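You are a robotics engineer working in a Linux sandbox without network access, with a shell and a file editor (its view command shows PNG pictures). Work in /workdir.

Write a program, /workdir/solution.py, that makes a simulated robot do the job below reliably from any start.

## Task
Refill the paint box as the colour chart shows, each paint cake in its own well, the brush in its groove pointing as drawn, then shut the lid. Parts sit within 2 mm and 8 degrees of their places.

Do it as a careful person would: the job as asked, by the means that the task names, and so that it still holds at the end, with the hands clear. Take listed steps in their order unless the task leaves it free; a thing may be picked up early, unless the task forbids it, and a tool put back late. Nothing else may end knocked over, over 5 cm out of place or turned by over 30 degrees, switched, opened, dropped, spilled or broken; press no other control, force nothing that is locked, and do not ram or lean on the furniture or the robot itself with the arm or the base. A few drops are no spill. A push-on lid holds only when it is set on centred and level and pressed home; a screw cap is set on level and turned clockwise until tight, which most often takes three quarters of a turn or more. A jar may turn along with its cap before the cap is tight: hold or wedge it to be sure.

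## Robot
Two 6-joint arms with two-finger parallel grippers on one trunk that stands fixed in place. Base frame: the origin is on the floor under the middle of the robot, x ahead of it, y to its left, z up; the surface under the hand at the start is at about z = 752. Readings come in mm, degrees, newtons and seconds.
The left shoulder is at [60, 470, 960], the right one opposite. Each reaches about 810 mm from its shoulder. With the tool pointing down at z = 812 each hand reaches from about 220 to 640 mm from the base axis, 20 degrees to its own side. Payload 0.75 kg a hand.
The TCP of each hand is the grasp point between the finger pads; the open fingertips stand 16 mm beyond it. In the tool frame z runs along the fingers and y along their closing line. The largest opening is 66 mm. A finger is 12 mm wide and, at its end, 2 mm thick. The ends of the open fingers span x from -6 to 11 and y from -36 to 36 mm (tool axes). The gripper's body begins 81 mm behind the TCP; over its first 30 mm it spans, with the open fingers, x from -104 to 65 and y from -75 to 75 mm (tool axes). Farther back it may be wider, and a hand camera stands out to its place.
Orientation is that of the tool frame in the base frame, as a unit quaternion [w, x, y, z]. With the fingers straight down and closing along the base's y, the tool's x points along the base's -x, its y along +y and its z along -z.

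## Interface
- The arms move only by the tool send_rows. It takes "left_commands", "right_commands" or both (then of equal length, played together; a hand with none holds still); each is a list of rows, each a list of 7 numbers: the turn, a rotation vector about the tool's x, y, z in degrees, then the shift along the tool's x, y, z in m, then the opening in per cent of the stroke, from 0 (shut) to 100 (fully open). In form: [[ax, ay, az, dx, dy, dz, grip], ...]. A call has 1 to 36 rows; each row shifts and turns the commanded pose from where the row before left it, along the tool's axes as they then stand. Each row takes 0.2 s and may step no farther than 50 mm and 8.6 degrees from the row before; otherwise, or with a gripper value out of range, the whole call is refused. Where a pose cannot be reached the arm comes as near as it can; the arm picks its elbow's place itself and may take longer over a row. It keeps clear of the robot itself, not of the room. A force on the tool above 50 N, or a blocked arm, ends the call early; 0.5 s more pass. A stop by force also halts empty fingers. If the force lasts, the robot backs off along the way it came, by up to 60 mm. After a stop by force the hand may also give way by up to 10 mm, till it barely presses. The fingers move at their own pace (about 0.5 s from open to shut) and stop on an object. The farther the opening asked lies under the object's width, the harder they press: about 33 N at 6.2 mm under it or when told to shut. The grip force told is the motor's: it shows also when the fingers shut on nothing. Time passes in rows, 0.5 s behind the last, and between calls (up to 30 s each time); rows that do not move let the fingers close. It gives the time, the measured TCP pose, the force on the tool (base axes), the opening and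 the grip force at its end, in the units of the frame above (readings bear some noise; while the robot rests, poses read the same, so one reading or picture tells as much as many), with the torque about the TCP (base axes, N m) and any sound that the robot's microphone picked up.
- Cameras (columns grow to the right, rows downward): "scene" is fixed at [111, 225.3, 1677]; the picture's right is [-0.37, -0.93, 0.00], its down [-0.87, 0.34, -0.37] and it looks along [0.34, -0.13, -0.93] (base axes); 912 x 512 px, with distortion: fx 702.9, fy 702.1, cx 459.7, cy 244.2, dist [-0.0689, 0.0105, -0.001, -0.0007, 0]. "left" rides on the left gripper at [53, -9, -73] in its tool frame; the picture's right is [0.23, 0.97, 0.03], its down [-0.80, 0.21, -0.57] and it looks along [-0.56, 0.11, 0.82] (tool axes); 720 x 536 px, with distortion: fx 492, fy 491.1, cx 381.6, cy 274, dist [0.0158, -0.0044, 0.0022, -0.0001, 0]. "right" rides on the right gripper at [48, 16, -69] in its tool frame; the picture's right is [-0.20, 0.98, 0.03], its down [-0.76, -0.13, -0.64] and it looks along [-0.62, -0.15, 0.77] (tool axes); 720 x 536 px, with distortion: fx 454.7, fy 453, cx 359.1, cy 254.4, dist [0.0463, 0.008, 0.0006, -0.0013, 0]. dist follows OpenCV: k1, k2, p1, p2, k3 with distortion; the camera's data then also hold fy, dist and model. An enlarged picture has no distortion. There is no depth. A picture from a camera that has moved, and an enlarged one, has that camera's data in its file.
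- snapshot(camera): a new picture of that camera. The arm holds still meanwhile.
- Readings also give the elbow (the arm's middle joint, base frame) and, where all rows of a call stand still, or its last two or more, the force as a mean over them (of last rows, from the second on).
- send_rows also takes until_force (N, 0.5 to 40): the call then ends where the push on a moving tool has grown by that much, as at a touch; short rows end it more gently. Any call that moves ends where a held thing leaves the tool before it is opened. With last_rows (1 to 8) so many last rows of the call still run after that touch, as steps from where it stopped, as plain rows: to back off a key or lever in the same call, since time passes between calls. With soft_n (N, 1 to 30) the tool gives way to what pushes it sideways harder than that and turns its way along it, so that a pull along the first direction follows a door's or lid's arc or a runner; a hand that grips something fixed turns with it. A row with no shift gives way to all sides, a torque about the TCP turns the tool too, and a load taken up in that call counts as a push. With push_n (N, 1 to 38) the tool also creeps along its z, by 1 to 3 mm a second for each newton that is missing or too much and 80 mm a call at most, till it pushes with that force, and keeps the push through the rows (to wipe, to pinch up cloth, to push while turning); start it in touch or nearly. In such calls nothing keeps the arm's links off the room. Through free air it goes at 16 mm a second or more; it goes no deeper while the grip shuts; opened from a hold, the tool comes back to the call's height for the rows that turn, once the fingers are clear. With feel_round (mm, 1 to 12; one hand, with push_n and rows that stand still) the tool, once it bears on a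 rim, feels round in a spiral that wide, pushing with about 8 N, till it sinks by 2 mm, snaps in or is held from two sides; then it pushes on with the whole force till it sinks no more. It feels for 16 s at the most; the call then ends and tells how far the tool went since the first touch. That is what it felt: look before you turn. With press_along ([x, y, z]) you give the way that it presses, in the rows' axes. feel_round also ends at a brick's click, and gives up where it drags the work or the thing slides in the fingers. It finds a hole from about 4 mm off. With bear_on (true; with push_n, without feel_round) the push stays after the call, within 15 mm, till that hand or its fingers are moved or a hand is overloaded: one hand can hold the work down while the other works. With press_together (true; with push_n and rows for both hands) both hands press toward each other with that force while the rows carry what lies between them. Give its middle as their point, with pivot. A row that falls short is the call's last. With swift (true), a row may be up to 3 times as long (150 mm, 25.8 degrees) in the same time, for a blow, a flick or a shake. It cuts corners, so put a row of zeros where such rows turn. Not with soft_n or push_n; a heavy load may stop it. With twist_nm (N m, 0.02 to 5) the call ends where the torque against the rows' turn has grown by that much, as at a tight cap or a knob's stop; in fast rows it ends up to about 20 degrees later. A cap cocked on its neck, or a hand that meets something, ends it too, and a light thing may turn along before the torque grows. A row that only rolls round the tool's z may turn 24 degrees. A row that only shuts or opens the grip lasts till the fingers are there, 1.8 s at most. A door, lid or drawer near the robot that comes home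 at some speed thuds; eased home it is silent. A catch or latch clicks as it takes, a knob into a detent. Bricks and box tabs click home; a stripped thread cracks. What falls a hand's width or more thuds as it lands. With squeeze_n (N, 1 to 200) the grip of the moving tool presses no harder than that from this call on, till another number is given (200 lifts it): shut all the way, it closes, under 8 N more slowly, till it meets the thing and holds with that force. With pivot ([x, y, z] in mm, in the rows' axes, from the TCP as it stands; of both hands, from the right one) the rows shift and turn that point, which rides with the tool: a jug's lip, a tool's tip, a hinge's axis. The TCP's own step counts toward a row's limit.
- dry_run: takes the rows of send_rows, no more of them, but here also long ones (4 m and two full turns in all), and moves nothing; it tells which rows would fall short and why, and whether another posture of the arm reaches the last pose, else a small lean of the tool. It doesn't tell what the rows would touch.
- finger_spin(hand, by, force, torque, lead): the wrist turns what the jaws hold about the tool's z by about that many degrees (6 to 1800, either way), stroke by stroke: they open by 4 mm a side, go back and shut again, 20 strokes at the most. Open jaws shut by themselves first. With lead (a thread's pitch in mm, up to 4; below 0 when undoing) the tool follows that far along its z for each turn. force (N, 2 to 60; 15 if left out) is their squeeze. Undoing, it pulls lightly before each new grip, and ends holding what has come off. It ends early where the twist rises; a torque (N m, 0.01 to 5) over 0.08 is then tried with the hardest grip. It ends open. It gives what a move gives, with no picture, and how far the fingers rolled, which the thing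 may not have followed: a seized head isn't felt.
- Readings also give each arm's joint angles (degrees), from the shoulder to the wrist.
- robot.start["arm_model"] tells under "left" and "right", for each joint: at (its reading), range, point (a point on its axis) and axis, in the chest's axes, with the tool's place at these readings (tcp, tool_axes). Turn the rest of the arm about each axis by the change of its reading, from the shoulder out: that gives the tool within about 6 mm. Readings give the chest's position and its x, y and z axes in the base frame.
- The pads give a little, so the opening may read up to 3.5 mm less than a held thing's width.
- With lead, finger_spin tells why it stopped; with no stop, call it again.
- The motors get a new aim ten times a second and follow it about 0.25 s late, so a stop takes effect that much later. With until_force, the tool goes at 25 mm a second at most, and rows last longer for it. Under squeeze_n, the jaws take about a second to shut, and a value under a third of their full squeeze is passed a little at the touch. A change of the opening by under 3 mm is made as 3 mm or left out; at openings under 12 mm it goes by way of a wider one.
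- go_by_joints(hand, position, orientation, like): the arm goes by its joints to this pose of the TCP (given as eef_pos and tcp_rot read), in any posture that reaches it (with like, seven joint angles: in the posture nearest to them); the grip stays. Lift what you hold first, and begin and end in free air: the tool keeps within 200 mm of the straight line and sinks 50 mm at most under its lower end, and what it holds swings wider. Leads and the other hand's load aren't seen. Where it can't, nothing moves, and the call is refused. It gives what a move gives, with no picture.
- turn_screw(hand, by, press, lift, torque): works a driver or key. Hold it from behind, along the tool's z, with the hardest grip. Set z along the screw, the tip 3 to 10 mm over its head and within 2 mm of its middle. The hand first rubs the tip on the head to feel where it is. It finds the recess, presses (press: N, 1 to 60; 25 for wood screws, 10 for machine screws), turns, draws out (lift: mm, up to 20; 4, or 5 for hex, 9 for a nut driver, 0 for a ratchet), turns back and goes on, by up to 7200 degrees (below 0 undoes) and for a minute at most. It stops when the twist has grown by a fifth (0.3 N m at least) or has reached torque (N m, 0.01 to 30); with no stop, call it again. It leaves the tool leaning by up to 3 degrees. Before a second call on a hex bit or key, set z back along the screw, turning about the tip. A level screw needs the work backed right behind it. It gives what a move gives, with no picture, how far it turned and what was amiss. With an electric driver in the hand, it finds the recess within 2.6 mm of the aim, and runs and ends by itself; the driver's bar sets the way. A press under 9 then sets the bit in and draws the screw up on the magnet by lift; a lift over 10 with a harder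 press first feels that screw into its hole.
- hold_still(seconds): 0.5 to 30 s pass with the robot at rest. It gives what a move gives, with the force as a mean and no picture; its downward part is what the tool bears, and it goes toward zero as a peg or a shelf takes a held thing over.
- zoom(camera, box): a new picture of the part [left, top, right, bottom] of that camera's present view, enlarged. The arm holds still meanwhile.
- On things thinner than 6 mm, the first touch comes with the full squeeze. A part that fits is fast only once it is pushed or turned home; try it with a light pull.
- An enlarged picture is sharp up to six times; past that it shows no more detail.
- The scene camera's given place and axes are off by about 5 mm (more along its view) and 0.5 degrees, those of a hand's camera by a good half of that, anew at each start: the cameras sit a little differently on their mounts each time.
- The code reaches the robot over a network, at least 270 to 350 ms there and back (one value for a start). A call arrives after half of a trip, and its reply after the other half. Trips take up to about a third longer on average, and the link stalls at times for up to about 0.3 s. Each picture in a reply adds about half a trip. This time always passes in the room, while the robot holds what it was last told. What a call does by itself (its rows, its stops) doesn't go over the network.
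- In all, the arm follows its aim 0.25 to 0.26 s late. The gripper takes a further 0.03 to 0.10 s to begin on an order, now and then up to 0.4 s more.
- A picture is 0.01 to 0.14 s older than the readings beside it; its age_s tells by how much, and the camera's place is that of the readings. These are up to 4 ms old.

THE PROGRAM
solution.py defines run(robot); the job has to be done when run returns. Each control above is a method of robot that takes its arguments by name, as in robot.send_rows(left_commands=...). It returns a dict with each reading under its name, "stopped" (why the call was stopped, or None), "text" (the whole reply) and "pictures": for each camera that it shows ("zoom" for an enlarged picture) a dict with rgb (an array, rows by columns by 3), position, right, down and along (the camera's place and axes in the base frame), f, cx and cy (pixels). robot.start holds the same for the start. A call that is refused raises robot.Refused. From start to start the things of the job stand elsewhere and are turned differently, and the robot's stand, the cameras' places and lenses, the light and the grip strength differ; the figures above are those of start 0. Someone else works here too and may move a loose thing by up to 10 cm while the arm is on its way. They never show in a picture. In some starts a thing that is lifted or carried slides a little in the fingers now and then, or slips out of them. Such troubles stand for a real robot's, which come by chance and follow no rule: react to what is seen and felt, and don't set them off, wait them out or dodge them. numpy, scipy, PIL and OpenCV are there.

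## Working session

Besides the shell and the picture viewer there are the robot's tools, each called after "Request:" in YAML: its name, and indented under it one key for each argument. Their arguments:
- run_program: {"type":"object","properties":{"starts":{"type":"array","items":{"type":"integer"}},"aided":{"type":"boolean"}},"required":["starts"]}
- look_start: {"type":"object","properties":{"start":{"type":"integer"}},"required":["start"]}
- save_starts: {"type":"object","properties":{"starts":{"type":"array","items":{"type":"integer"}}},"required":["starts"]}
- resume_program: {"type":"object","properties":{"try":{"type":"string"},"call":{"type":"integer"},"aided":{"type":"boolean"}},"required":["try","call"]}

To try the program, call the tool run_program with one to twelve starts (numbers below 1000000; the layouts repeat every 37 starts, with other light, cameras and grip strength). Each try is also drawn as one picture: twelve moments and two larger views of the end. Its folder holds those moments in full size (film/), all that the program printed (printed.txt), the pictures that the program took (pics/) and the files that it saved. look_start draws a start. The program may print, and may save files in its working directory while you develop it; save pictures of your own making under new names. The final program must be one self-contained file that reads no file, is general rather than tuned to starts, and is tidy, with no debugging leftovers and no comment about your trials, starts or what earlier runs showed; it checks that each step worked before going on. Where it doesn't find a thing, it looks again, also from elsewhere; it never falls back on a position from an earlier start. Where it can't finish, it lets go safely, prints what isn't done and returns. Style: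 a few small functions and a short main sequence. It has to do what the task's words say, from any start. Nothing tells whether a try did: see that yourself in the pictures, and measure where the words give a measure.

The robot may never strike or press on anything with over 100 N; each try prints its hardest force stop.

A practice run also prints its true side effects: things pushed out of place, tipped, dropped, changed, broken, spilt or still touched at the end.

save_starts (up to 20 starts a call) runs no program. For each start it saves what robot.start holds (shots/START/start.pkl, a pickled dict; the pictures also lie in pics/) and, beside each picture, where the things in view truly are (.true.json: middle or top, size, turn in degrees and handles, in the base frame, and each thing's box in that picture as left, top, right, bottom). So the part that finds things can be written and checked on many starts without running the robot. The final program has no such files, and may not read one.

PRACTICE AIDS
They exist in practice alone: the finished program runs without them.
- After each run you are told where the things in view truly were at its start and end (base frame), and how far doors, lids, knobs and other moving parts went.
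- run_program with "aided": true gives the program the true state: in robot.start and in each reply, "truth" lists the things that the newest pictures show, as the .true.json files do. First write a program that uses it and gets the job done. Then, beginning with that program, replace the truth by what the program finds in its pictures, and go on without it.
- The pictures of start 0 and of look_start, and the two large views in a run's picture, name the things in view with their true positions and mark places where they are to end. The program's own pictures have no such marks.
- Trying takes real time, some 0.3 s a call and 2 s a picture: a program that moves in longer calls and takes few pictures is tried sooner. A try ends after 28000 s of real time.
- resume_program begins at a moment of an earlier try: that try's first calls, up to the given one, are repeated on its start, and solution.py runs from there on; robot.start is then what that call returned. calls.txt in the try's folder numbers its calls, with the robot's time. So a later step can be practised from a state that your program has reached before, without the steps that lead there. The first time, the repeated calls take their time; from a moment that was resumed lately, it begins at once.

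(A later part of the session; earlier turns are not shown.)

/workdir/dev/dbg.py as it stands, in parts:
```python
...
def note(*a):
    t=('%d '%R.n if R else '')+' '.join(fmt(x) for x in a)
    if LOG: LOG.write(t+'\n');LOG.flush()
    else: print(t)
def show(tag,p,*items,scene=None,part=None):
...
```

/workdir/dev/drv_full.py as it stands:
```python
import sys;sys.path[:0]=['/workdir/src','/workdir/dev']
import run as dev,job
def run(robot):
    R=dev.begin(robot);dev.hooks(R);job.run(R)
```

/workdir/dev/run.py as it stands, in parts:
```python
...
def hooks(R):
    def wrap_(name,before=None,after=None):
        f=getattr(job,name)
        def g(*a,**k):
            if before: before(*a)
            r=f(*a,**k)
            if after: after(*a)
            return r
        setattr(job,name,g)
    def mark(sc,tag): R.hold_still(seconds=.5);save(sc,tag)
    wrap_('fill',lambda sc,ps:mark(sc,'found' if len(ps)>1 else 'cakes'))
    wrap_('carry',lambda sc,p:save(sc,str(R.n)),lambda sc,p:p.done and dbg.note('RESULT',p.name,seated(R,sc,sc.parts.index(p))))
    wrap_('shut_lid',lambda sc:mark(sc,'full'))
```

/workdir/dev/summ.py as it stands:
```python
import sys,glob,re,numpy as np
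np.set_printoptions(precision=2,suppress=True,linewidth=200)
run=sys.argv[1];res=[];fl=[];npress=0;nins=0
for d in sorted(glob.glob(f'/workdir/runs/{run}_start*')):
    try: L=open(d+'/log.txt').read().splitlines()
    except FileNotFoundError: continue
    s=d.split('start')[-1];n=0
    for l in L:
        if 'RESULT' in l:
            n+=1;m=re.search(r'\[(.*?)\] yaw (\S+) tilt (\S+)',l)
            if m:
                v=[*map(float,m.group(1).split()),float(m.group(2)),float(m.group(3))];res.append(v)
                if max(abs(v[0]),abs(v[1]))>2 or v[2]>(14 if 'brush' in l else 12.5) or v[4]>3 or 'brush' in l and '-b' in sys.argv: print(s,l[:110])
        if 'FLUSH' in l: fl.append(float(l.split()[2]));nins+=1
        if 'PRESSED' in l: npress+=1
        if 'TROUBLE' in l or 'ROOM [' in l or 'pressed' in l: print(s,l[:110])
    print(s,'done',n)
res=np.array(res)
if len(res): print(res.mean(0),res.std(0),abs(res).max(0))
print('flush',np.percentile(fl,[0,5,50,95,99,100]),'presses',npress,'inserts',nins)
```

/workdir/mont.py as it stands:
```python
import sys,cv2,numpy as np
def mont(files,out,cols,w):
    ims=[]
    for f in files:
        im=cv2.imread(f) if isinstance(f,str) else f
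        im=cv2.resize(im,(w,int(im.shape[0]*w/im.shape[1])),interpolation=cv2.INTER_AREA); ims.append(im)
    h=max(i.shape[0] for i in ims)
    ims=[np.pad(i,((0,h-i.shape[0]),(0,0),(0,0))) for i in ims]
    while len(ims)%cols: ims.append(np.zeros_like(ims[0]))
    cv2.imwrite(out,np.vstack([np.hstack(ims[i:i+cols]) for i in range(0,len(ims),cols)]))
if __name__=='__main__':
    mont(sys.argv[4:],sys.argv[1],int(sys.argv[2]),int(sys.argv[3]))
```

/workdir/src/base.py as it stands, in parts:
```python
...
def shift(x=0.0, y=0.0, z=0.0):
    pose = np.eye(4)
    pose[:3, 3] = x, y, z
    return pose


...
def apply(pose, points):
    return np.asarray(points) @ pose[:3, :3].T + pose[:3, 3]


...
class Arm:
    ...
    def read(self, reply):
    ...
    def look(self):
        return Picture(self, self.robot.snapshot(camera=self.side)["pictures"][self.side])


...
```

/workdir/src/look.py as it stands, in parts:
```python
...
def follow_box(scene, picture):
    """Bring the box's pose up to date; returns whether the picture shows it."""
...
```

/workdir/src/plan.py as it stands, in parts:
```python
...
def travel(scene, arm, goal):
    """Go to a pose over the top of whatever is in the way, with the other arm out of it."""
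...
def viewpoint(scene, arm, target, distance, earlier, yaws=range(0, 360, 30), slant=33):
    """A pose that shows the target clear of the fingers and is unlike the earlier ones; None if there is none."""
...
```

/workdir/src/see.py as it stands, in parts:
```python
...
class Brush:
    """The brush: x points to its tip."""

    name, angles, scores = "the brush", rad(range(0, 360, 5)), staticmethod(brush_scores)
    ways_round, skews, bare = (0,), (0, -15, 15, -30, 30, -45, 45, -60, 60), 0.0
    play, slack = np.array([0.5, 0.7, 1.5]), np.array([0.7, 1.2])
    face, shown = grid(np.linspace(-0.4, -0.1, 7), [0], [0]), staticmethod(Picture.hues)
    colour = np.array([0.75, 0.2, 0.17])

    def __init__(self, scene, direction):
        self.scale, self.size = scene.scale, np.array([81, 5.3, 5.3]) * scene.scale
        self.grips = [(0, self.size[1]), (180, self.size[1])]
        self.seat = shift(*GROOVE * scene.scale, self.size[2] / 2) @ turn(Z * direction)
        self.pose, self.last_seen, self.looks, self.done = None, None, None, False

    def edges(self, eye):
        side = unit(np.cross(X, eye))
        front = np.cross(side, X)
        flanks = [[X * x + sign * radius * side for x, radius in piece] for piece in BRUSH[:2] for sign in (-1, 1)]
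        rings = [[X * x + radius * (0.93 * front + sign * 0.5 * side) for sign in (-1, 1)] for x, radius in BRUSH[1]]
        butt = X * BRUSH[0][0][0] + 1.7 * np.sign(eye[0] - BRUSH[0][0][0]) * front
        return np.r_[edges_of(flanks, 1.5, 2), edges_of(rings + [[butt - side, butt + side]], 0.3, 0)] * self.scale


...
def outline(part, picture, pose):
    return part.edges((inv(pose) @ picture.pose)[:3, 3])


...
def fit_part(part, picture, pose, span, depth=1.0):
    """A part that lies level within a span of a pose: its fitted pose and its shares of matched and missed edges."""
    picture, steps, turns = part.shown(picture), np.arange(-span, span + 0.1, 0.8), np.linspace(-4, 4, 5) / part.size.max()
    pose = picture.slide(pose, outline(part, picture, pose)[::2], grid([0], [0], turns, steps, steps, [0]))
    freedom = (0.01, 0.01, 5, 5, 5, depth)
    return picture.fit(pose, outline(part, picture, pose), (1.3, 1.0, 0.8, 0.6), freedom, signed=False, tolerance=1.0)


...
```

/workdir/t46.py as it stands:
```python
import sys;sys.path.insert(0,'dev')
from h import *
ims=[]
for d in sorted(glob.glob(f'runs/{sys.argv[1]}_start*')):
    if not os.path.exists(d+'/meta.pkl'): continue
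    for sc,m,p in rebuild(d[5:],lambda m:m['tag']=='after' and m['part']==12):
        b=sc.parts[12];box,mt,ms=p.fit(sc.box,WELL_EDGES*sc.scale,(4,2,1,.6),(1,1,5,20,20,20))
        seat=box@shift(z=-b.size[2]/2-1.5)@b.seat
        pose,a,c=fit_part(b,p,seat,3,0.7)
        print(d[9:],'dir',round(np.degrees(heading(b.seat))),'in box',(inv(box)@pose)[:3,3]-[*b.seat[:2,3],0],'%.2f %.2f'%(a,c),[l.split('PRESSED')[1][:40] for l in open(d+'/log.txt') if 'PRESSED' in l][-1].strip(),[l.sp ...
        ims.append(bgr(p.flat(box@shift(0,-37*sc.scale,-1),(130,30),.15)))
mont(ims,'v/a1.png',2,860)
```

```bash
cd /workdir && cat dev/drv_groove.py dev/t46.py; grep -h -E "GROOVE|NUDGE|RESULT|PRESSED|seen|held" runs/031_start8/log.txt | head -50
```

```text
import sys;sys.path[:0]=['/workdir/src','/workdir/dev']
from run import *
def run(robot):
    R=begin(robot);sc=Scene(R);survey(sc);b=sc.parts[-1];find_parts(sc,[b],sc.pictures);find_parts(sc,sc.parts[:-1],sc.pictures);save(sc,'found')
    off={0:-6,8:-3.5,11:3.5,20:6}[start_no()];b.seat[0,3]=off*sc.scale
    fill(sc,[b]);b.seat[0,3]=0;arm=sc.busy
    def st(t):
        arm.opening=66;earlier=[];out=[]
        for k in range(2):
            pose=viewpoint(sc,arm,apply(sc.box,(0,-20,0)),170,earlier,slant=25);travel(sc,arm,pose);earlier.append(pose);p=arm.look();follow_box(sc,p)
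            q,m,_=fit_part(b,p,sc.box@shift(z=-b.size[2]/2-1.5)@b.seat,9,.7);out.append(dbg.fmt((inv(sc.box)@q)[:3,3]/sc.scale))
        cv2.imwrite(f'g_{R.n:04d}.png',np.uint8(np.nan_to_num(p.flat(sc.box@shift(0,-37*sc.scale,-.5),np.array((130,24))*sc.scale,.15*sc.scale)))[...,::-1])
        print(t,*out,seated(R,sc,12)[:40])
    st(off)
    for way in (-np.sign(off),np.sign(off)):
        slide=sc.box[:3,0]*way*16;_,arm,pose=plan_press(sc,apply(sc.box,(12,-37.5*sc.scale,1.5)),slide);arm.opening=0
        travel(sc,arm,shift(z=20)@pose);arm.lower(shift(z=4)@pose,play=np.array([1,1,2]));arm.press();arm.press(slide=slide);arm.lift(30);st(way)
78   held [0.02 0.01 -0.00 0.00 -0.03 0.08] 0.45 0.00 4.40
80   held [0.09 -0.11 -0.00 -0.00 -0.01 -0.01] 0.25 0.21 4.40
82   held [0.02 0.07 -0.00 -0.00 -0.02 0.08] 0.29 0.16 4.40
90   held [-0.03 0.04 -0.00 -0.00 -0.02 -0.02] 0.30 0.15 4.40
92   held [-0.03 -0.20 -0.00 -0.00 -0.01 -0.34] 0.25 0.21 4.20
92   PRESSED [-0.43 0.71 -2.70] 0.45 0.73 [-0.15 0.25]cat: dev/t46.py: No such file or directory
```

```bash
cd /workdir && python3 - <<'E'
import re
s=open('src/see.py').read()
s=s.replace("np.array([0.5, 0.7, 1.5]), np.array([0.7, 1.2])","np.array([0.5, 0.7, 1.5]), np.array([0.45, 1.3])")
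open('src/see.py','w').write(s)
s=open('dev/run.py').read()
s=s.replace("wrap_('shut_lid',lambda sc:mark(sc,'full'))","wrap_('shut_lid',lambda sc:(brush_seen(R,sc),mark(sc,'full')))")
s+='''
def brush_seen(R,sc):
    b=sc.parts[-1];arm=sc.busy;arm.opening=66;earlier=[];out=[]
    for k in range(2):
        pose=viewpoint(sc,arm,apply(sc.box,(0,-20,0)),170,earlier,slant=25)
        if pose is None: continue
        travel(sc,arm,pose);earlier.append(pose);p=arm.look();follow_box(sc,p)
        q,m,_=fit_part(b,p,sc.box@shift(z=-b.size[2]/2-1.5)@b.seat,9,.7);out.append((inv(sc.box)@q)[:3,3]/sc.scale);show('final',p,(q,outline(b,p,q)),scene=sc)
    dbg.note('BRUSHSEEN',*out)
'''
open('dev/run.py','w').write(s)
s=open('dev/summ.py').read()
s=s.replace("or 'pressed' in l:","or 'pressed' in l or 'BRUSHSEEN' in l:")
open('dev/summ.py','w').write(s)
E
cp dev/drv_full.py solution.py; rm -rf dev/src_032; cp -r src dev/src_032
```

```text
(no output)
```

Request:
run_program:
  starts: [20,6,13,17,18,21,23,25]
  aided: true

```text
start 20: the program ran to its end; ended at 1333 s after 671 calls; force stops 0; side effects: none; picture: runs/032_start20/film.png
truly, at the start (base frame, mm): watercolour paint box middle [421.0, 228.0, 755.0], turned 97.0 degrees; light green paint cake middle [385.0, 124.0, 750.0], turned 84.0 degrees; white paint cake middle [393.0, 62.0, 750.0], turned -88.0 degrees; dark green paint cake middle [530.0, 147.0, 750.0], turned -168.0 degrees; yellow paint cake middle [542.0, -66.0, 750.0], turned 53.0 degrees; ochre paint cake middle [413.0, 29.0, 750.0], turned 126.0 degrees; scarlet paint cake middle [492.0, 135.0, 750.0], turned 74.0 degrees; light brown paint cake middle [517.0, 87.0, 750.0], turned -15.0 degrees; crimson paint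 cake middle [563.0, -19.0, 750.0], turned -157.0 degrees; dark brown paint cake middle [448.0, 54.0, 750.0], turned 60.0 degrees; bright blue paint cake middle [397.0, -49.0, 750.0], turned 7.0 degrees; black paint cake middle [438.0, 108.0, 750.0], turned 87.0 degrees; dark blue paint cake middle [485.0, -25.0, 750.0], turned -139.0 degrees; pocket paintbrush middle [439.0, 416.0, 749.0], turned -31.0 degrees; paint box lid middle [494.0, 237.0, 801.0], turned to 122.0 degrees (shut 0.0, open 122.0); colour chart middle [640.0, 264.0, 882.0], turned -86.0 degrees
truly, at the end (base frame, mm): watercolour paint box middle [422.0, 224.0, 755.0], turned 97.0 degrees; paint box lid middle [420.0, 223.0, 768.0], turned to -0.0 degrees (shut 0.0, open 122.0); colour chart middle [640.0, 264.0, 882.0], turned -86.0 degrees
truly, parts that move: paint box lid turns from 0 (shut) to 122 (open) degrees: 122 at the start, -0 to 122 on the way, -0 at the end
Trying again: paint cake 4 is not where it was
Trying again: paint cake 2 was not gripped

start 6: the program ran to its end; ended at 1330 s after 695 calls; force stops 0; side effects: none; picture: runs/032_start6/film.png
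truly, at the start (base frame, mm): watercolour paint box middle [368.0, 187.0, 756.0], turned 70.0 degrees; light green paint cake middle [312.0, -163.0, 750.0], turned -122.0 degrees; white paint cake middle [424.0, -110.0, 750.0], turned -169.0 degrees; dark green paint cake middle [409.0, -170.0, 750.0], turned 129.0 degrees; yellow paint cake middle [297.0, -68.0, 750.0], turned 162.0 degrees; ochre paint cake middle [447.0, -40.0, 750.0], turned 67.0 degrees; scarlet paint cake middle [363.0, -58.0, 750.0], turned 35.0 degrees; light brown paint cake middle [328.0, 7.0, 750.0], turned -80.0 degrees; crimson paint cake middle [469.0, -141.0, 750.0], turned -178.0 degrees; dark brown paint cake middle [455.0, -88.0, 750.0], turned -171.0 degrees; bright blue paint cake middle [322.0, -115.0, 750.0], turned 22.0 degrees; black paint cake middle [396.0, 9.0, 750.0], turned -16.0 degrees; dark blue paint cake middle [439.0, 18.0, 750.0], turned -18.0 degrees; pocket paintbrush middle [313.0, 283.0, 749.0], turned 27.0 degrees; paint box lid middle [441.0, 162.0, 804.0], turned to 122.0 degrees (shut 0.0, open 122.0); colour chart middle [559.0, 182.0, 882.0], turned -87.0 degrees
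truly, at the end (base frame, mm): watercolour paint box middle [369.0, 183.0, 756.0], turned 70.0 degrees; paint box lid middle [367.0, 183.0, 769.0], turned to -0.0 degrees (shut 0.0, open 122.0); rinsing bowl middle [583.0, -419.0, 777.0], turned -48.0 degrees; pencil middle [602.0, 484.0, 751.0], turned -10.0 degrees; bauble card middle [581.0, 580.0, 747.0], turned -86.0 degrees; colour chart middle [559.0, 182.0, 882.0], turned -87.0 degrees; rubber stamp middle [650.0, 565.0, 785.0], turned -92.0 degrees; felt pen cap middle [647.0, 431.0, 754.0], turned -89.0 degrees; plain gift card middle [551.0, 713.0, 747.0], turned -92.0 degrees
truly, parts that move: paint box lid turns from 0 (shut) to 122 (open) degrees: 122 at the start, -0 to 122 on the way, -0 at the end

start 13: the program ran to its end; ended at 1300 s after 660 calls; force stops 0; side effects: none; picture: runs/032_start13/film.png
truly, at the start (base frame, mm): watercolour paint box middle [388.0, 144.0, 762.0], turned -159.0 degrees; light green paint cake middle [504.0, -154.0, 757.0], turned 10.0 degrees; white paint cake middle [453.0, 37.0, 757.0], turned 92.0 degrees; dark green paint cake middle [380.0, -228.0, 757.0], turned 81.0 degrees; yellow paint cake middle [342.0, -97.0, 757.0], turned 163.0 degrees; ochre paint cake middle [371.0, -59.0, 757.0], turned 33.0 degrees; scarlet paint cake middle [372.0, 9.0, 757.0], turned -59.0 degrees; light brown paint cake middle [332.0, 24.0, 757.0], turned 156.0 degrees; crimson paint cake middle [377.0, -154.0, 757.0], turned -149.0 degrees; dark brown paint cake middle [468.0, -137.0, 757.0], turned 178.0 degrees; bright blue paint cake middle [496.0, -93.0, 757.0], turned 48.0 degrees; black paint cake middle [422.0, -164.0, 757.0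], turned -158.0 degrees; dark blue paint cake middle [334.0, -46.0, 757.0], turned 17.0 degrees; pocket paintbrush middle [407.0, 357.0, 755.0], turned 32.0 degrees; paint box lid middle [363.0, 210.0, 806.0], turned to 122.0 degrees (shut 0.0, open 122.0); colour chart middle [592.0, 146.0, 888.0], turned -87.0 degrees
truly, at the end (base frame, mm): watercolour paint box middle [392.0, 137.0, 762.0], turned -159.0 degrees; rinsing bowl middle [604.0, -465.0, 785.0], turned -89.0 degrees; bauble card middle [593.0, 547.0, 754.0], turned -79.0 degrees; paint box lid middle [393.0, 135.0, 774.0], turned to -0.0 degrees (shut 0.0, open 122.0); pencil middle [649.0, 442.0, 758.0], turned -12.0 degrees; plain gift card middle [581.0, 669.0, 754.0], turned -91.0 degrees
truly, parts that move: paint box lid turns from 0 (shut) to 122 (open) degrees: 122 at the start, -0 to 122 on the way, -0 at the end

start 17: the program ran to its end; ended at 1287 s after 675 calls; force stops 0; side effects: none; picture: runs/032_start17/film.png
truly, at the start (base frame, mm): watercolour paint box middle [442.0, 141.0, 764.0], turned -103.0 degrees; light green paint cake middle [446.0, 17.0, 758.0], turned -26.0 degrees; white paint cake middle [410.0, -76.0, 758.0], turned 117.0 degrees; dark green paint cake middle [450.0, -156.0, 758.0], turned 75.0 degrees; yellow paint cake middle [402.0, -16.0, 758.0], turned -14.0 degrees; ochre paint cake middle [318.0, -182.0, 758.0], turned 16.0 degrees; scarlet paint cake middle [469.0, -39.0, 758.0], turned 129.0 degrees; light brown paint cake middle [369.0, -18.0, 758.0], turned 159.0 degrees; crimson paint cake middle [457.0, -91.0, 758.0], turned 37.0 degrees; dark brown paint cake middle [333.0, -133.0, 758.0], turned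 -20.0 degrees; bright blue paint cake middle [499.0, 17.0, 758.0], turned -72.0 degrees; black paint cake middle [397.0, 33.0, 758.0], turned -162.0 degrees; dark blue paint cake middle [344.0, -64.0, 758.0], turned 112.0 degrees; pocket paintbrush middle [521.0, 339.0, 757.0], turned 88.0 degrees; paint box lid middle [363.0, 158.0, 814.0], turned to 122.0 degrees (shut 0.0, open 122.0); colour chart middle [638.0, 135.0, 890.0], turned -99.0 degrees
truly, at the end (base frame, mm): watercolour paint box middle [442.0, 134.0, 764.0], turned -102.0 degrees; rinsing bowl middle [530.0, -490.0, 785.0], turned -85.0 degrees; sponge middle [572.0, -271.0, 772.0]; paint box lid middle [444.0, 133.0, 778.0], turned to -0.0 degrees (shut 0.0, open 122.0)
truly, parts that move: paint box lid turns from 0 (shut) to 122 (open) degrees: 122 at the start, -0 to 122 on the way, -0 at the end

start 18: the program ran to its end; ended at 1254 s after 646 calls; force stops 0; side effects: none; picture: runs/032_start18/film.png
truly, at the start (base frame, mm): watercolour paint box middle [432.0, 256.0, 758.0], turned 136.0 degrees; light green paint cake middle [464.0, -93.0, 753.0], turned -170.0 degrees; white paint cake middle [414.0, 18.0, 753.0], turned -166.0 degrees; dark green paint cake middle [509.0, 85.0, 753.0], turned -13.0 degrees; yellow paint cake middle [363.0, -19.0, 753.0], turned -39.0 degrees; ochre paint cake middle [409.0, -93.0, 753.0], turned -98.0 degrees; scarlet paint cake middle [521.0, -7.0, 753.0], turned -148.0 degrees; light brown paint cake middle [385.0, 65.0, 753.0], turned 77.0 degrees; crimson paint cake middle [345.0, -104.0, 753.0], turned 0.0 degrees; dark brown paint cake middle [445.0, -61.0, 753.0], turned 99.0 degrees; bright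 blue paint cake middle [468.0, 63.0, 753.0], turned -11.0 degrees; black paint cake middle [358.0, 106.0, 753.0], turned -122.0 degrees; dark blue paint cake middle [353.0, 33.0, 753.0], turned -47.0 degrees; pocket paintbrush middle [421.0, 400.0, 752.0], turned 7.0 degrees; paint box lid middle [481.0, 306.0, 802.0], turned to 122.0 degrees (shut 0.0, open 122.0); colour chart middle [632.0, 213.0, 885.0], turned -92.0 degrees
truly, at the end (base frame, mm): watercolour paint box middle [430.0, 256.0, 758.0], turned 136.0 degrees; paint box lid middle [429.0, 254.0, 770.0], turned to -0.0 degrees (shut 0.0, open 122.0); rinsing bowl middle [614.0, -372.0, 782.0], turned -98.0 degrees; bauble card middle [620.0, 619.0, 750.0], turned -93.0 degrees
truly, parts that move: paint box lid turns from 0 (shut) to 122 (open) degrees: 122 at the start, -0 to 122 on the way, -0 at the end

start 21: the program ran to its end; ended at 1395 s after 731 calls; force stops 0; side effects: none; picture: runs/032_start21/film.png
truly, at the start (base frame, mm): watercolour paint box middle [412.0, 318.0, 763.0], turned -18.0 degrees; light green paint cake middle [322.0, -2.0, 758.0], turned 107.0 degrees; white paint cake middle [423.0, -46.0, 758.0], turned -92.0 degrees; dark green paint cake middle [474.0, 98.0, 758.0], turned 32.0 degrees; yellow paint cake middle [428.0, 84.0, 758.0], turned 164.0 degrees; ochre paint cake middle [348.0, 40.0, 758.0], turned 92.0 degrees; scarlet paint cake middle [347.0, -122.0, 758.0], turned 7.0 degrees; light brown paint cake middle [391.0, -95.0, 758.0], turned 8.0 degrees; crimson paint cake middle [401.0, 49.0, 758.0], turned 11.0 degrees; dark brown paint cake middle [471.0, 36.0, 758.0], turned 180.0 degrees; bright blue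 paint cake middle [375.0, -50.0, 758.0], turned -82.0 degrees; black paint cake middle [367.0, 87.0, 758.0], turned -138.0 degrees; dark blue paint cake middle [463.0, -92.0, 758.0], turned 105.0 degrees; pocket paintbrush middle [386.0, 437.0, 756.0], turned 156.0 degrees; paint box lid middle [388.0, 244.0, 812.0], turned to 122.0 degrees (shut 0.0, open 122.0); colour chart middle [602.0, 212.0, 889.0], turned -94.0 degrees
truly, at the end (base frame, mm): watercolour paint box middle [414.0, 318.0, 763.0], turned -19.0 degrees; paint box lid middle [415.0, 321.0, 777.0], turned to -0.0 degrees (shut 0.0, open 122.0); rinsing bowl middle [595.0, -409.0, 783.0], turned -121.0 degrees; colour chart middle [602.0, 212.0, 889.0], turned -94.0 degrees; felt pen middle [672.0, 453.0, 761.0], turned -96.0 degrees; bauble card middle [633.0, 611.0, 754.0], turned -118.0 degrees
truly, parts that move: paint box lid turns from 0 (shut) to 122 (open) degrees: 122 at the start, -0 to 122 on the way, -0 at the end
Trying again: paint cake 12 is not where it was
Trying again: paint cake 11 could not be lined up

start 23: the program ran to its end; ended at 1429 s after 699 calls; force stops 0; side effects: none; picture: runs/032_start23/film.png
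truly, at the start (base frame, mm): watercolour paint box middle [412.0, 130.0, 764.0], turned 73.0 degrees; light green paint cake middle [312.0, -70.0, 759.0], turned -32.0 degrees; white paint cake middle [377.0, -154.0, 759.0], turned -88.0 degrees; dark green paint cake middle [310.0, -158.0, 759.0], turned -70.0 degrees; yellow paint cake middle [383.0, -109.0, 759.0], turned 94.0 degrees; ochre paint cake middle [419.0, -50.0, 759.0], turned -172.0 degrees; scarlet paint cake middle [334.0, -8.0, 759.0], turned -155.0 degrees; light brown paint cake middle [373.0, 34.0, 759.0], turned -100.0 degrees; crimson paint cake middle [489.0, -187.0, 759.0], turned 147.0 degrees; dark brown paint cake middle [452.0, -26.0, 759.0], turned 19.0 degrees; bright blue paint cake middle [426.0, -166.0, 759.0], turned -178.0 degrees; black paint cake middle [375.0, -43.0, 759.0], turned -85.0 degrees; dark blue paint cake middle [462.0, -92.0, 759.0], turned 18.0 degrees; pocket paintbrush middle [417.0, 250.0, 758.0], turned 21.0 degrees; paint box lid middle [480.0, 109.0, 808.0], turned to 122.0 degrees (shut 0.0, open 122.0); colour chart middle [604.0, 110.0, 891.0], turned -96.0 degrees
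truly, at the end (base frame, mm): watercolour paint box middle [431.0, 108.0, 764.0], turned 71.0 degrees; rinsing bowl middle [553.0, -526.0, 787.0], turned -71.0 degrees; bauble card middle [653.0, 506.0, 756.0], turned -100.0 degrees
truly, parts that move: paint box lid turns from 0 (shut) to 122 (open) degrees: 122 at the start, -0 to 122 on the way, -0 at the end

start 25: the program ran to its end; ended at 1532 s after 727 calls; force stops 0; side effects: none; picture: runs/032_start25/film.png
truly, at the start (base frame, mm): watercolour paint box middle [348.0, 61.0, 756.0], turned 85.0 degrees; light green paint cake middle [267.0, -244.0, 751.0], turned -64.0 degrees; white paint cake middle [296.0, -200.0, 751.0], turned -135.0 degrees; dark green paint cake middle [312.0, -80.0, 751.0], turned -92.0 degrees; yellow paint cake middle [253.0, -158.0, 751.0], turned -93.0 degrees; ochre paint cake middle [318.0, -121.0, 751.0], turned 108.0 degrees; light brown paint cake middle [401.0, -276.0, 751.0], turned 164.0 degrees; crimson paint cake middle [311.0, -261.0, 751.0], turned 12.0 degrees; dark brown paint cake middle [374.0, -59.0, 751.0], turned 47.0 degrees; bright blue paint cake middle [235.0, -207.0, 751.0], turned -23.0 degrees; black paint cake middle [269.0, -116.0, 751.0], turned -87.0 degrees; dark blue paint cake middle [381.0, -143.0, 751.0], turned 22.0 degrees; pocket paintbrush middle [402.0, 303.0, 750.0], turned 11.0 degrees; paint box lid middle [423.0, 55.0, 803.0], turned to 122.0 degrees (shut 0.0, open 122.0); colour chart middle [514.0, 20.0, 883.0], turned -96.0 degrees; flowered water mug middle [645.0, -281.0, 800.0], turned -114.0 degrees
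truly, at the end (base frame, mm): watercolour paint box middle [360.0, 55.0, 756.0], turned 83.0 degrees; light green paint cake middle [353.0, 107.0, 759.0], turned -97.0 degrees; white paint cake middle [387.0, 103.0, 759.0], turned 83.0 degrees; dark green paint cake middle [351.0, 86.0, 759.0], turned -98.0 degrees; yellow paint cake middle [384.0, 82.0, 759.0], turned -97.0 degrees; ochre paint cake middle [349.0, 66.0, 769.0], turned -32.0 degrees; scarlet paint cake middle [382.0, 63.0, 759.0], turned 83.0 degrees; light brown paint cake middle [347.0, 46.0, 759.0], turned 84.0 degrees; crimson paint cake middle [380.0, 42.0, 759.0], turned 83.0 degrees; dark brown paint cake middle [345.0, 25.0, 759.0], turned 83.0 degrees; bright blue paint cake middle [377.0, 22.0, 759.0], turned 83.0 degrees; black paint cake middle [341.0, 6.0, 759.0], turned -97.0 degrees; dark blue paint cake middle [375.0, 1.0, 759.0], turned 83.0 degrees; pocket paintbrush middle [326.0, 60.0, 762.0], turned 82.0 degrees; sponge middle [433.0, -450.0, 767.0]; rinsing bowl middle [465.0, -590.0, 780.0], turned -100.0 degrees
truly, parts that move: paint box lid turns from 0 (shut) to 122 (open) degrees: 122 at the start, 121.9 to 122 on the way, 122 at the end
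Trying again: paint cake 9 did not sink into its place
Not done: the lid stays open without paint cake 9
```

```bash
cd /workdir; python3 dev/summ.py 032; ls dev | tr '\n' ' '; grep -n -B45 -A6 "did not sink" runs/032_start25/log.txt | cut -c1-150
```

```text
13 640 BRUSHSEEN [-1.10 -46.36 -1.84] [-1.23 -37.47 -1.55]
13 655   pressed 16 1 [2.90 -3.57 0.68]
13 done 13
17 439 RESULT paint cake 4 [0.11 2.11 12.00] yaw 0 tilt 0 box [446.0, 139.0, 764.0] -103
17 644 RESULT the brush [0.43 -0.36 15.00] yaw 2 tilt 0 box [451.0, 134.0, 764.0] -103
17 648 BRUSHSEEN [-1.32 -41.83 -2.02] [-0.97 -38.39 -1.79]
17 663   pressed 16 0 [3.93 -2.90 2.61]
17 670   pressed 28 1 [6.37 -3.81 -0.15]
17 done 13
18 627 BRUSHSEEN [-1.06 -37.44 -1.50] [-1.06 -37.25 -1.38]
18 641   pressed 16 1 [1.25 -0.76 -0.08]
18 done 13
20 471 TROUBLE paint cake 4 is not where it was
20 527 TROUBLE paint cake 2 was not gripped
20 652 BRUSHSEEN [-1.17 -37.95 -2.23] [-1.14 -37.25 -2.25]
20 666   pressed 16 1 [2.64 -2.02 -0.56]
20 done 13
21 141 TROUBLE paint cake 12 is not where it was
21 362 TROUBLE paint cake 11 could not be lined up
21 701 RESULT the brush [-0.05 -0.75 15.00] yaw 1 tilt 30 box [413.0, 318.0, 763.0] -19
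21 705 BRUSHSEEN [-1.08 -38.43 -2.15] [-0.61 -37.94 -1.43]
21 719   pressed 16 0 [0.10 -0.67 2.51]
21 726   pressed 28 1 [2.56 0.12 -0.22]
21 done 13
23 680 BRUSHSEEN [-1.75 -38.51 -2.83] [-1.69 -37.86 -2.47]
23 694   pressed 16 1 [4.12 -4.37 -0.04]
23 done 13
25 202 TROUBLE paint cake 9 did not sink into its place
25 365 RESULT paint cake 12 [-0.78 2.21 12.00] yaw 0 tilt 0 box [352.0, 63.0, 756.0] 84
25 726 RESULT the brush [-0.00 0.81 15.00] yaw -1 tilt 45 box [360.0, 55.0, 756.0] 83
25 done 12
6 95 RESULT paint cake 12 [-0.96 2.50 12.00] yaw 1 tilt 0 box [368.0, 187.0, 756.0] 70
6 658 RESULT the brush [-0.70 0.86 15.00] yaw -1 tilt 0 box [366.0, 184.0, 756.0] 71
6 662 BRUSHSEEN [-1.54 -37.69 -1.80] [-1.54 -37.23 -1.69]
6 676   pressed 16 0 [1.67 0.03 1.86]
6 683   pressed 28 0 [-0.01 0.68 1.24]
6 690   pressed 38 1 [1.27 -0.28 -0.96]
6 done 13
[-0.15  0.59 11.71 -0.11  0.73] [0.61 0.76 0.93 0.59 5.28] [ 1.63  2.5  15.    2.   45.  ]
flush [-2.09 -1.08 -0.46  0.63  1.17  2.72] presses 140 inserts 104
__pycache__ boxfit.py cam.py crop.py dbg.py drv_full.py drv_full021.py drv_groove.py drv_lid.py drv_lodged.py ed.py events.py h.py kin.py plot.py rec.py run.py src_021 src_025 src_027 src_032 summ.py vis.py vis2.py 121-160    settle [-0.42 0.48 1.01 0.11 -0.09 0.17]
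122-161   box [0.08 0.39 -0.27 -0.01 -0.00 0.02] 0.55 0.05 0.04
123-161   held [0.07 -0.36 0.00 -0.01 0.00 0.81] 0.22 0.21 11.50
124-161   miss [-0.47 0.26 1.11 0.15 -0.04 0.11]
125-162    press 6.12 [-1.70 4.60 8.00] 11.50
126-163   box [0.49 0.38 0.04 -0.04 -0.01 -0.53] 0.48 0.04 0.04
127-163   held [0.04 0.90 0.01 0.05 0.01 0.87] 0.27 0.15 11.50
128-163   miss [-0.88 -0.55 -4.96 0.30 0.18 0.26]
129-163   PRESSED [-0.88 -0.55 -4.96] 0.19 2.73 [-0.31 -0.19]
130-169    settle [-1.23 -1.71 -1.83 0.50 -0.18 0.08]
131-170    press 9.00 [-0.20 -0.10 5.00] 0.00
132-171    press 0.10 [0.30 0.10 6.30] 0.00
133-171   FLUSH -0.95 0.00 [0.83 -2.38]
134-173 RESULT paint cake 8 [-1.38 1.16 12.00] yaw 0 tilt 0 box [348.0, 60.0, 756.0] 85
135-173 SAVED 173
136-173 CARRY paint cake 9 1.24 right 11.82 11.00 True [-0.00 -0.00 180.00] 0.15 1.09
137-177   track [-0.72 -0.78 -0.92 -0.29] 0.77 0.23 0.31 0.73
138-177   box [-1.01 -2.08 0.19 -0.03 0.00 -0.88] 0.05 0.01 1.00
139-177   BOX SEARCH [126.90 -67.80 -2.17 2.76 0.41 163.16] 0.05 0.67 0.31
140-179   track [0.62 0.24 -0.16 0.42] 0.51 0.49 0.29 0.75
141-180    settle [-0.23 1.41 0.41 0.19 -0.00 0.23]
142-181    press 5.20 [-2.40 -1.20 8.30] 26.20
143-181   felt -1.74 -1.25 [-0.50 1.98 -3.38 0.29 0.09 0.08]
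144-182   track [-0.40 -0.12 0.00 -1.62] 0.42 0.58 0.35 0.82
145-184    settle [-0.82 -0.83 -0.73 0.10 -0.08 0.10]
146-185   shut 11.50 11.82 [0.00 0.14 0.60]
147-187   held [0.29 -1.31 0.01 0.01 0.01 -0.12] 0.15 0.36 11.50
148-189   box [-1.13 -2.42 0.30 -0.26 -0.10 -0.61] 0.83 0.02 0.03
149-189   held [-0.01 -0.63 0.00 -0.01 0.02 0.42] 0.20 0.32 11.50
150-189   miss [16.46 2.22 106.92 0.17 -0.11 0.60]
151-191   box [-0.11 -0.13 -0.45 0.03 0.09 -0.01] 0.62 0.03 0.04
152-191   held [0.00 0.20 0.01 0.01 0.00 -0.07] 0.14 0.37 11.50
153-191   miss [-0.77 -0.80 7.64 -0.20 -0.06 0.30]
154-192    settle [0.02 -0.24 -1.25 -0.03 -0.01 0.10]
155-193   box [0.08 0.06 0.24 0.02 -0.02 -0.01] 0.59 0.02 0.04
156-193   held [-0.08 -0.54 0.00 -0.00 0.01 0.19] 0.17 0.35 11.50
157-193   miss [-0.34 -0.29 -1.17 -0.05 0.04 0.13]
158-194    press 2.65 [-1.30 -2.20 5.80] 11.50
159-195   box [-1.46 0.90 -0.03 -0.03 0.01 -0.27] 0.60 0.01 0.04
160-195   held [-0.03 -0.38 0.00 -0.00 0.01 0.07] 0.17 0.35 11.50
161-195   miss [-0.94 0.07 -4.10 0.28 0.67 0.34]
162-195   PRESSED [-0.94 0.07 -4.10] 0.96 2.89 [-0.18 -0.14]
163-201    settle [-0.15 1.25 1.62 -0.04 0.10 0.00]
164-202    press 1.57 [-1.30 -3.90 5.50] 0.00
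165-202   FLUSH 2.72 0.00 [1.20 0.17]
166:202 TROUBLE paint cake 9 did not sink into its place
167-208   box [-1.03 0.46 -0.02 0.02 -0.01 -0.01] 0.97 0.03 0.06
168-216 candidate [315.82 -260.14 755.79] 0.68 0.80 0.14 0.05 [0.72 0.22 0.20]
169-218 candidate [398.43 -451.49 755.22] 0.35 0.04 0.31 0.06 [0.29 0.54 0.40]
170-218 candidate [399.60 -442.30 754.84] 0.39 0.13 0.31 0.06 [0.29 0.54 0.39]
171-218 found paint cake 1 [300.40 -197.70 756.68] 0.05
172-218 found paint cake 2 [258.94 -156.31 756.25] 0.54
```

```bash
cd /workdir && ls runs/032_start25/dbg | sed -n '/0182/,/0208/p' | head -12; cat dev/crop.py; ls *.py | tr '\n' ' '; cd runs/032_start25/dbg; python3 /workdir/dev/crop.py /workdir/v.png 4 480 230 130 530 400 0182_track.jpg 0187_held.jpg 0189_held.jpg 0191_held.jpg 0193_held.jpg 0195_held.jpg 0199_after.jpg 0203_trouble.jpg
```

```text
0182_track.jpg
0187_held.jpg
0189_held.jpg
0191_held.jpg
0193_held.jpg
0195_held.jpg
0199_after.jpg
0203_trouble.jpg
0292_track.jpg
0294_track.jpg
0297_track.jpg
0302_held.jpg
import sys,cv2,glob,os;sys.path.insert(0,'/workdir')
from mont import mont
# crop.py out cols width x0 y0 x1 y1 files
a=sys.argv;x0,y0,x1,y1=map(int,a[4:8]);ims=[]
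for f in a[8:]:
    im=cv2.imread(f);k=im.shape[1]//720;im=cv2.resize(im[y0*k:y1*k,x0*k:x1*k],(int(a[3]),int(a[3])*(y1-y0)//(x1-x0)),interpolation=cv2.INTER_AREA)
    cv2.putText(im,os.path.basename(f)[:-4],(3,14),0,.5,(0,255,255));ims.append(im)
mont(ims,a[1],int(a[2]),int(a[3]))
mont.py solution.py t1.py t10.py t11.py t11b.py t12.py t13.py t14.py t15.py t16.py t17.py t18.py t19.py t2.py t20.py t21.py t22.py t23.py t24.py t25.py t25b.py t26.py t27.py t28.py t29.py t3.py t30.py t31.py t32.py t33.py t34.py t35.py t36.py t37.py t38.py t39.py t4.py t40.py t41.py t42.py t43.py t44.py t45.py t46.py t47.py t48.py t5.py t6.py t7.py t8.py t9.py tab.py 
```

View /workdir/v.png

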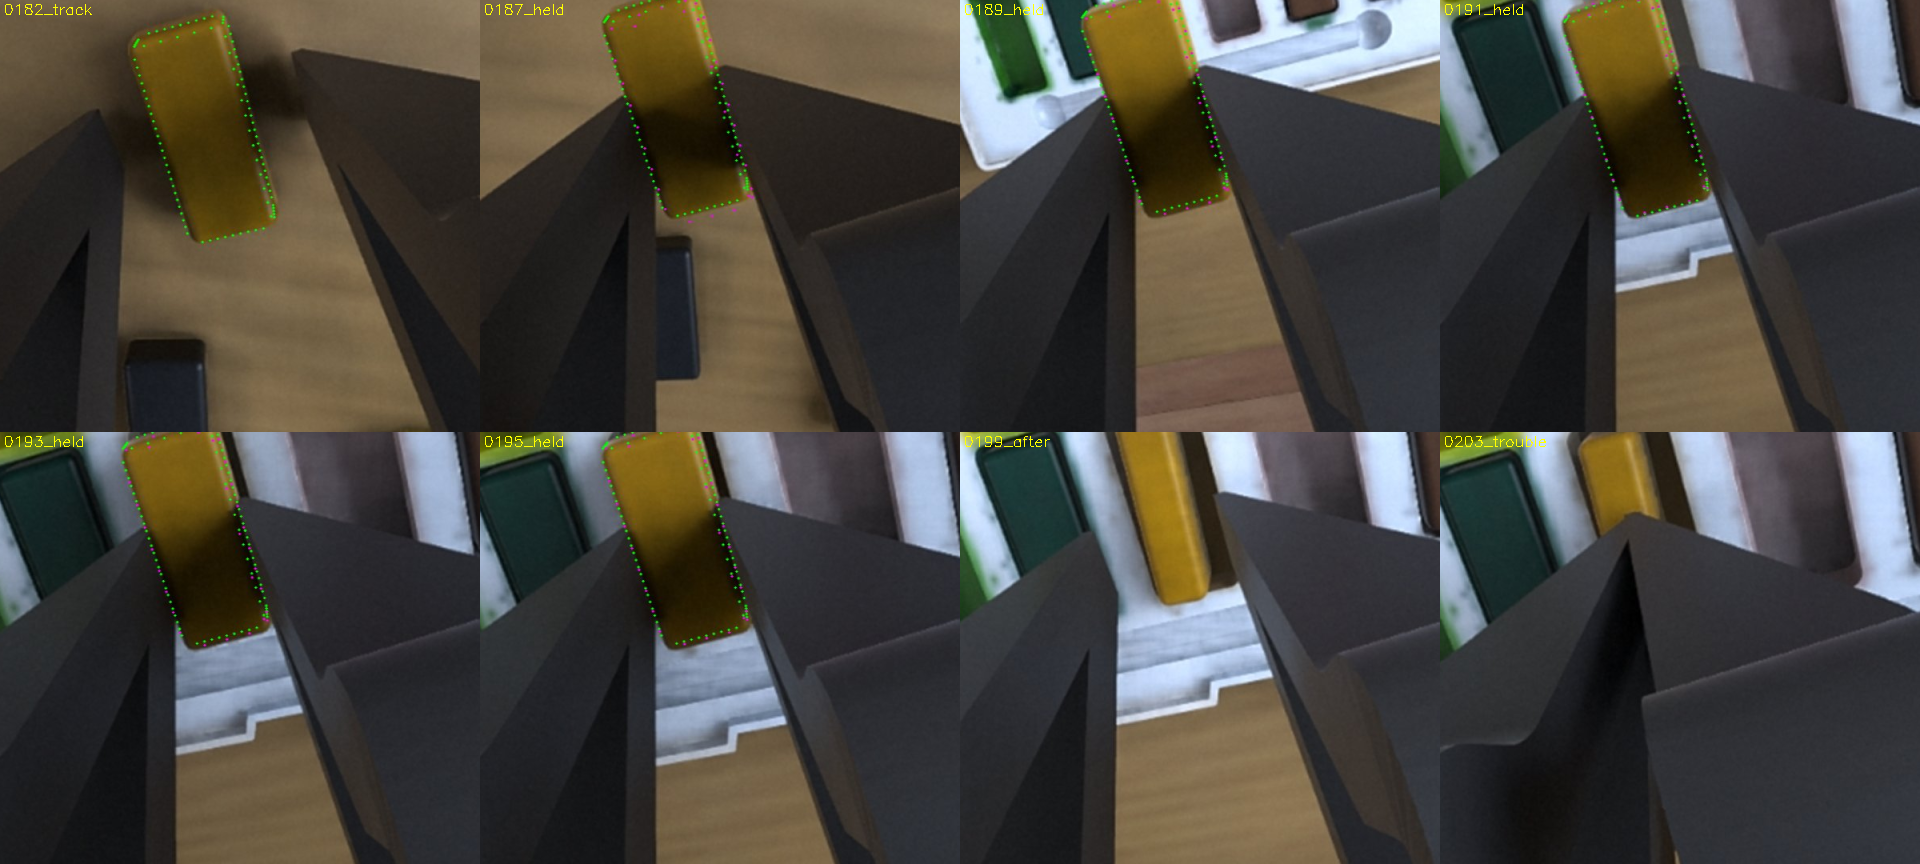

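```bash
cd /workdir && cat > t49.py <<'E'
import sys,glob,re,numpy as np
np.set_printoptions(precision=2,suppress=True,linewidth=200)
rows=[]
def nums(l): return [float(x) for x in re.findall(r'-?\d+\.\d+',l)]
for run in sys.argv[1:]:
  for d in sorted(glob.glob(f'runs/{run}_start*')):
    L=open(d+'/log.txt').read().splitlines();last={}
    for l in L:
        w=l.split()
        if len(w)<2: continue
        if w[1]=='PRESSED': P=dict(last);P['P']=l
        last[w[1]]=l
        if w[1]=='FLUSH' and 'brush' not in last['CARRY']:
            p=nums(P['P']);b=nums(P['box']);pr=nums(P['press']);h=nums(P['held']);c=last['CARRY'].split()
            rows.append((-(p[2]+2.4),d[5:],int(P['P'].split()[0]),c[6][0],c[8],'miss',p[0],p[1],'h',p[3],'bare',p[4],'box',b[0],b[1],'travel',pr[0],'F',pr[3],'fit',h[6],h[7],'tilt',nums(P['miss'])[3:5],'FLUSH',float(w[2])))
rows.sort();print(len(rows))
for r in rows[:22]: print('%.2f'%r[0],*r[1:])
print(np.percentile([r[0] for r in rows],[5,25,50,75,95]),np.percentile([r[9] for r in rows],[5,25,50,75,95]),np.percentile([abs(r[6]) for r in rows],[25,50,75,90,95]))
E
python3 t49.py 027 032
```

```text
204
1.16 027_start2 275 l -40.00 miss 0.22 -0.22 h 0.84 bare 1.82 box -0.39 0.61 travel 2.29 F 6.4 fit 0.24 0.18 tilt [0.02, -0.12] FLUSH -0.3
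1.19 027_start20 793 l 0.00 miss 0.04 0.89 h 1.05 bare 2.54 box 0.02 -0.02 travel 4.8 F 7.5 fit 0.25 0.17 tilt [0.01, -0.26] FLUSH 5.31
1.38 027_start12 763 l 11.00 miss -0.3 -0.07 h 0.4 bare 1.96 box -0.45 0.92 travel 4.9 F 6.6 fit 0.25 0.19 tilt [0.67, 0.21] FLUSH -0.3
1.48 027_start2 803 l -32.00 miss 0.46 0.02 h 0.45 bare 2.23 box -0.44 0.72 travel 3.46 F 7.9 fit 0.28 0.12 tilt [0.32, 0.12] FLUSH -0.09
1.52 027_start20 253 l 0.00 miss 0.93 0.84 h -0.49 bare 1.81 box 0.14 0.27 travel 4.3 F 6.9 fit 0.25 0.18 tilt [0.25, -0.17] FLUSH 5.71
1.55 027_start2 610 l 22.00 miss -0.34 0.81 h 0.99 bare 2.38 box -0.72 0.68 travel 4.09 F 8.6 fit 0.3 0.12 tilt [0.51, 0.34] FLUSH -0.43
1.59 027_start8 675 l 0.00 miss 0.26 0.44 h 0.45 bare 1.93 box -0.89 -0.32 travel 3.69 F 6.4 fit 0.21 0.21 tilt [0.04, 0.11] FLUSH -0.23
1.60 027_start11 349 l 11.00 miss 0.7 0.68 h 0.15 bare 1.82 box 0.39 0.56 travel 4.19 F 6.5 fit 0.29 0.21 tilt [0.17, -0.2] FLUSH -0.4
1.62 027_start20 577 l -22.00 miss 0.68 -0.34 h -0.03 bare 1.9 box 0.45 0.64 travel 4.11 F 6.2 fit 0.27 0.15 tilt [0.29, -0.41] FLUSH -0.51
1.63 027_start2 543 l -11.00 miss -0.67 0.24 h 0.57 bare 2.02 box 0.0 0.02 travel 3.61 F 9.0 fit 0.26 0.18 tilt [0.17, -0.08] FLUSH -0.02
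1.67 027_start11 418 l -32.00 miss 0.37 -0.04 h 0.33 bare 2.31 box 0.32 0.41 travel 4.63 F 6.3 fit 0.31 0.11 tilt [0.0, -0.07] FLUSH 0.69
1.70 032_start25 195 r 11.00 miss -0.94 0.07 h 0.96 bare 2.89 box -1.46 0.9 travel 2.65 F 5.8 fit 0.17 0.35 tilt [0.28, 0.67] FLUSH 2.72
1.71 027_start2 351 l 0.00 miss -0.12 0.69 h 0.22 bare 1.97 box -0.18 0.11 travel 4.21 F 7.7 fit 0.3 0.14 tilt [0.16, 0.0] FLUSH -0.32
1.72 027_start24 736 l -11.00 miss 0.23 0.59 h 0.25 bare 2.04 box -0.31 0.17 travel 4.0 F 6.3 fit 0.22 0.18 tilt [0.01, 0.03] FLUSH -0.36
1.74 027_start31 419 l -11.00 miss -0.04 0.37 h -0.16 bare 2.0 box 0.45 -0.4 travel 4.2 F 7.2 fit 0.18 0.26 tilt [0.36, 0.04] FLUSH -0.38
1.78 027_start24 396 l -11.00 miss 0.6 -0.2 h 0.16 bare 1.98 box -0.07 -0.19 travel 3.39 F 6.9 fit 0.19 0.23 tilt [-0.08, -0.24] FLUSH -0.2
1.79 027_start31 553 l 0.00 miss 0.33 -0.2 h -0.23 bare 1.81 box 0.64 -0.09 travel 5.15 F 6.2 fit 0.21 0.23 tilt [-0.28, -0.47] FLUSH -0.43
1.82 027_start11 187 l 0.00 miss 0.18 0.33 h -0.25 bare 1.89 box -0.14 0.33 travel 5.48 F 6.2 fit 0.2 0.28 tilt [-0.2, -0.07] FLUSH -0.19
1.84 027_start24 463 l -11.00 miss 0.16 0.59 h 0.01 bare 2.08 box -0.18 0.07 travel 4.2 F 8.0 fit 0.18 0.23 tilt [0.05, -0.14] FLUSH -0.51
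1.85 027_start2 451 l 11.00 miss 0.18 0.61 h 0.71 bare 2.37 box -0.34 0.5 travel 4.6 F 8.8 fit 0.28 0.16 tilt [0.21, -0.01] FLUSH -0.2
1.85 027_start4 196 l 0.00 miss -0.57 0.0 h -0.17 bare 1.87 box -0.64 0.22 travel 5.48 F 5.4 fit 0.23 0.23 tilt [-0.11, 0.12] FLUSH -0.35
1.88 027_start31 261 l -22.00 miss -0.8 0.7 h -0.01 bare 2.3 box 0.58 -0.19 travel 5.15 F 6.7 fit 0.24 0.17 tilt [0.26, 0.05] FLUSH -0.09
[1.67 2.19 2.74 3.09 3.69] [-0.47 -0.14  0.18  0.41  0.81] [0.16 0.3  0.46 0.63 0.7 ]
```

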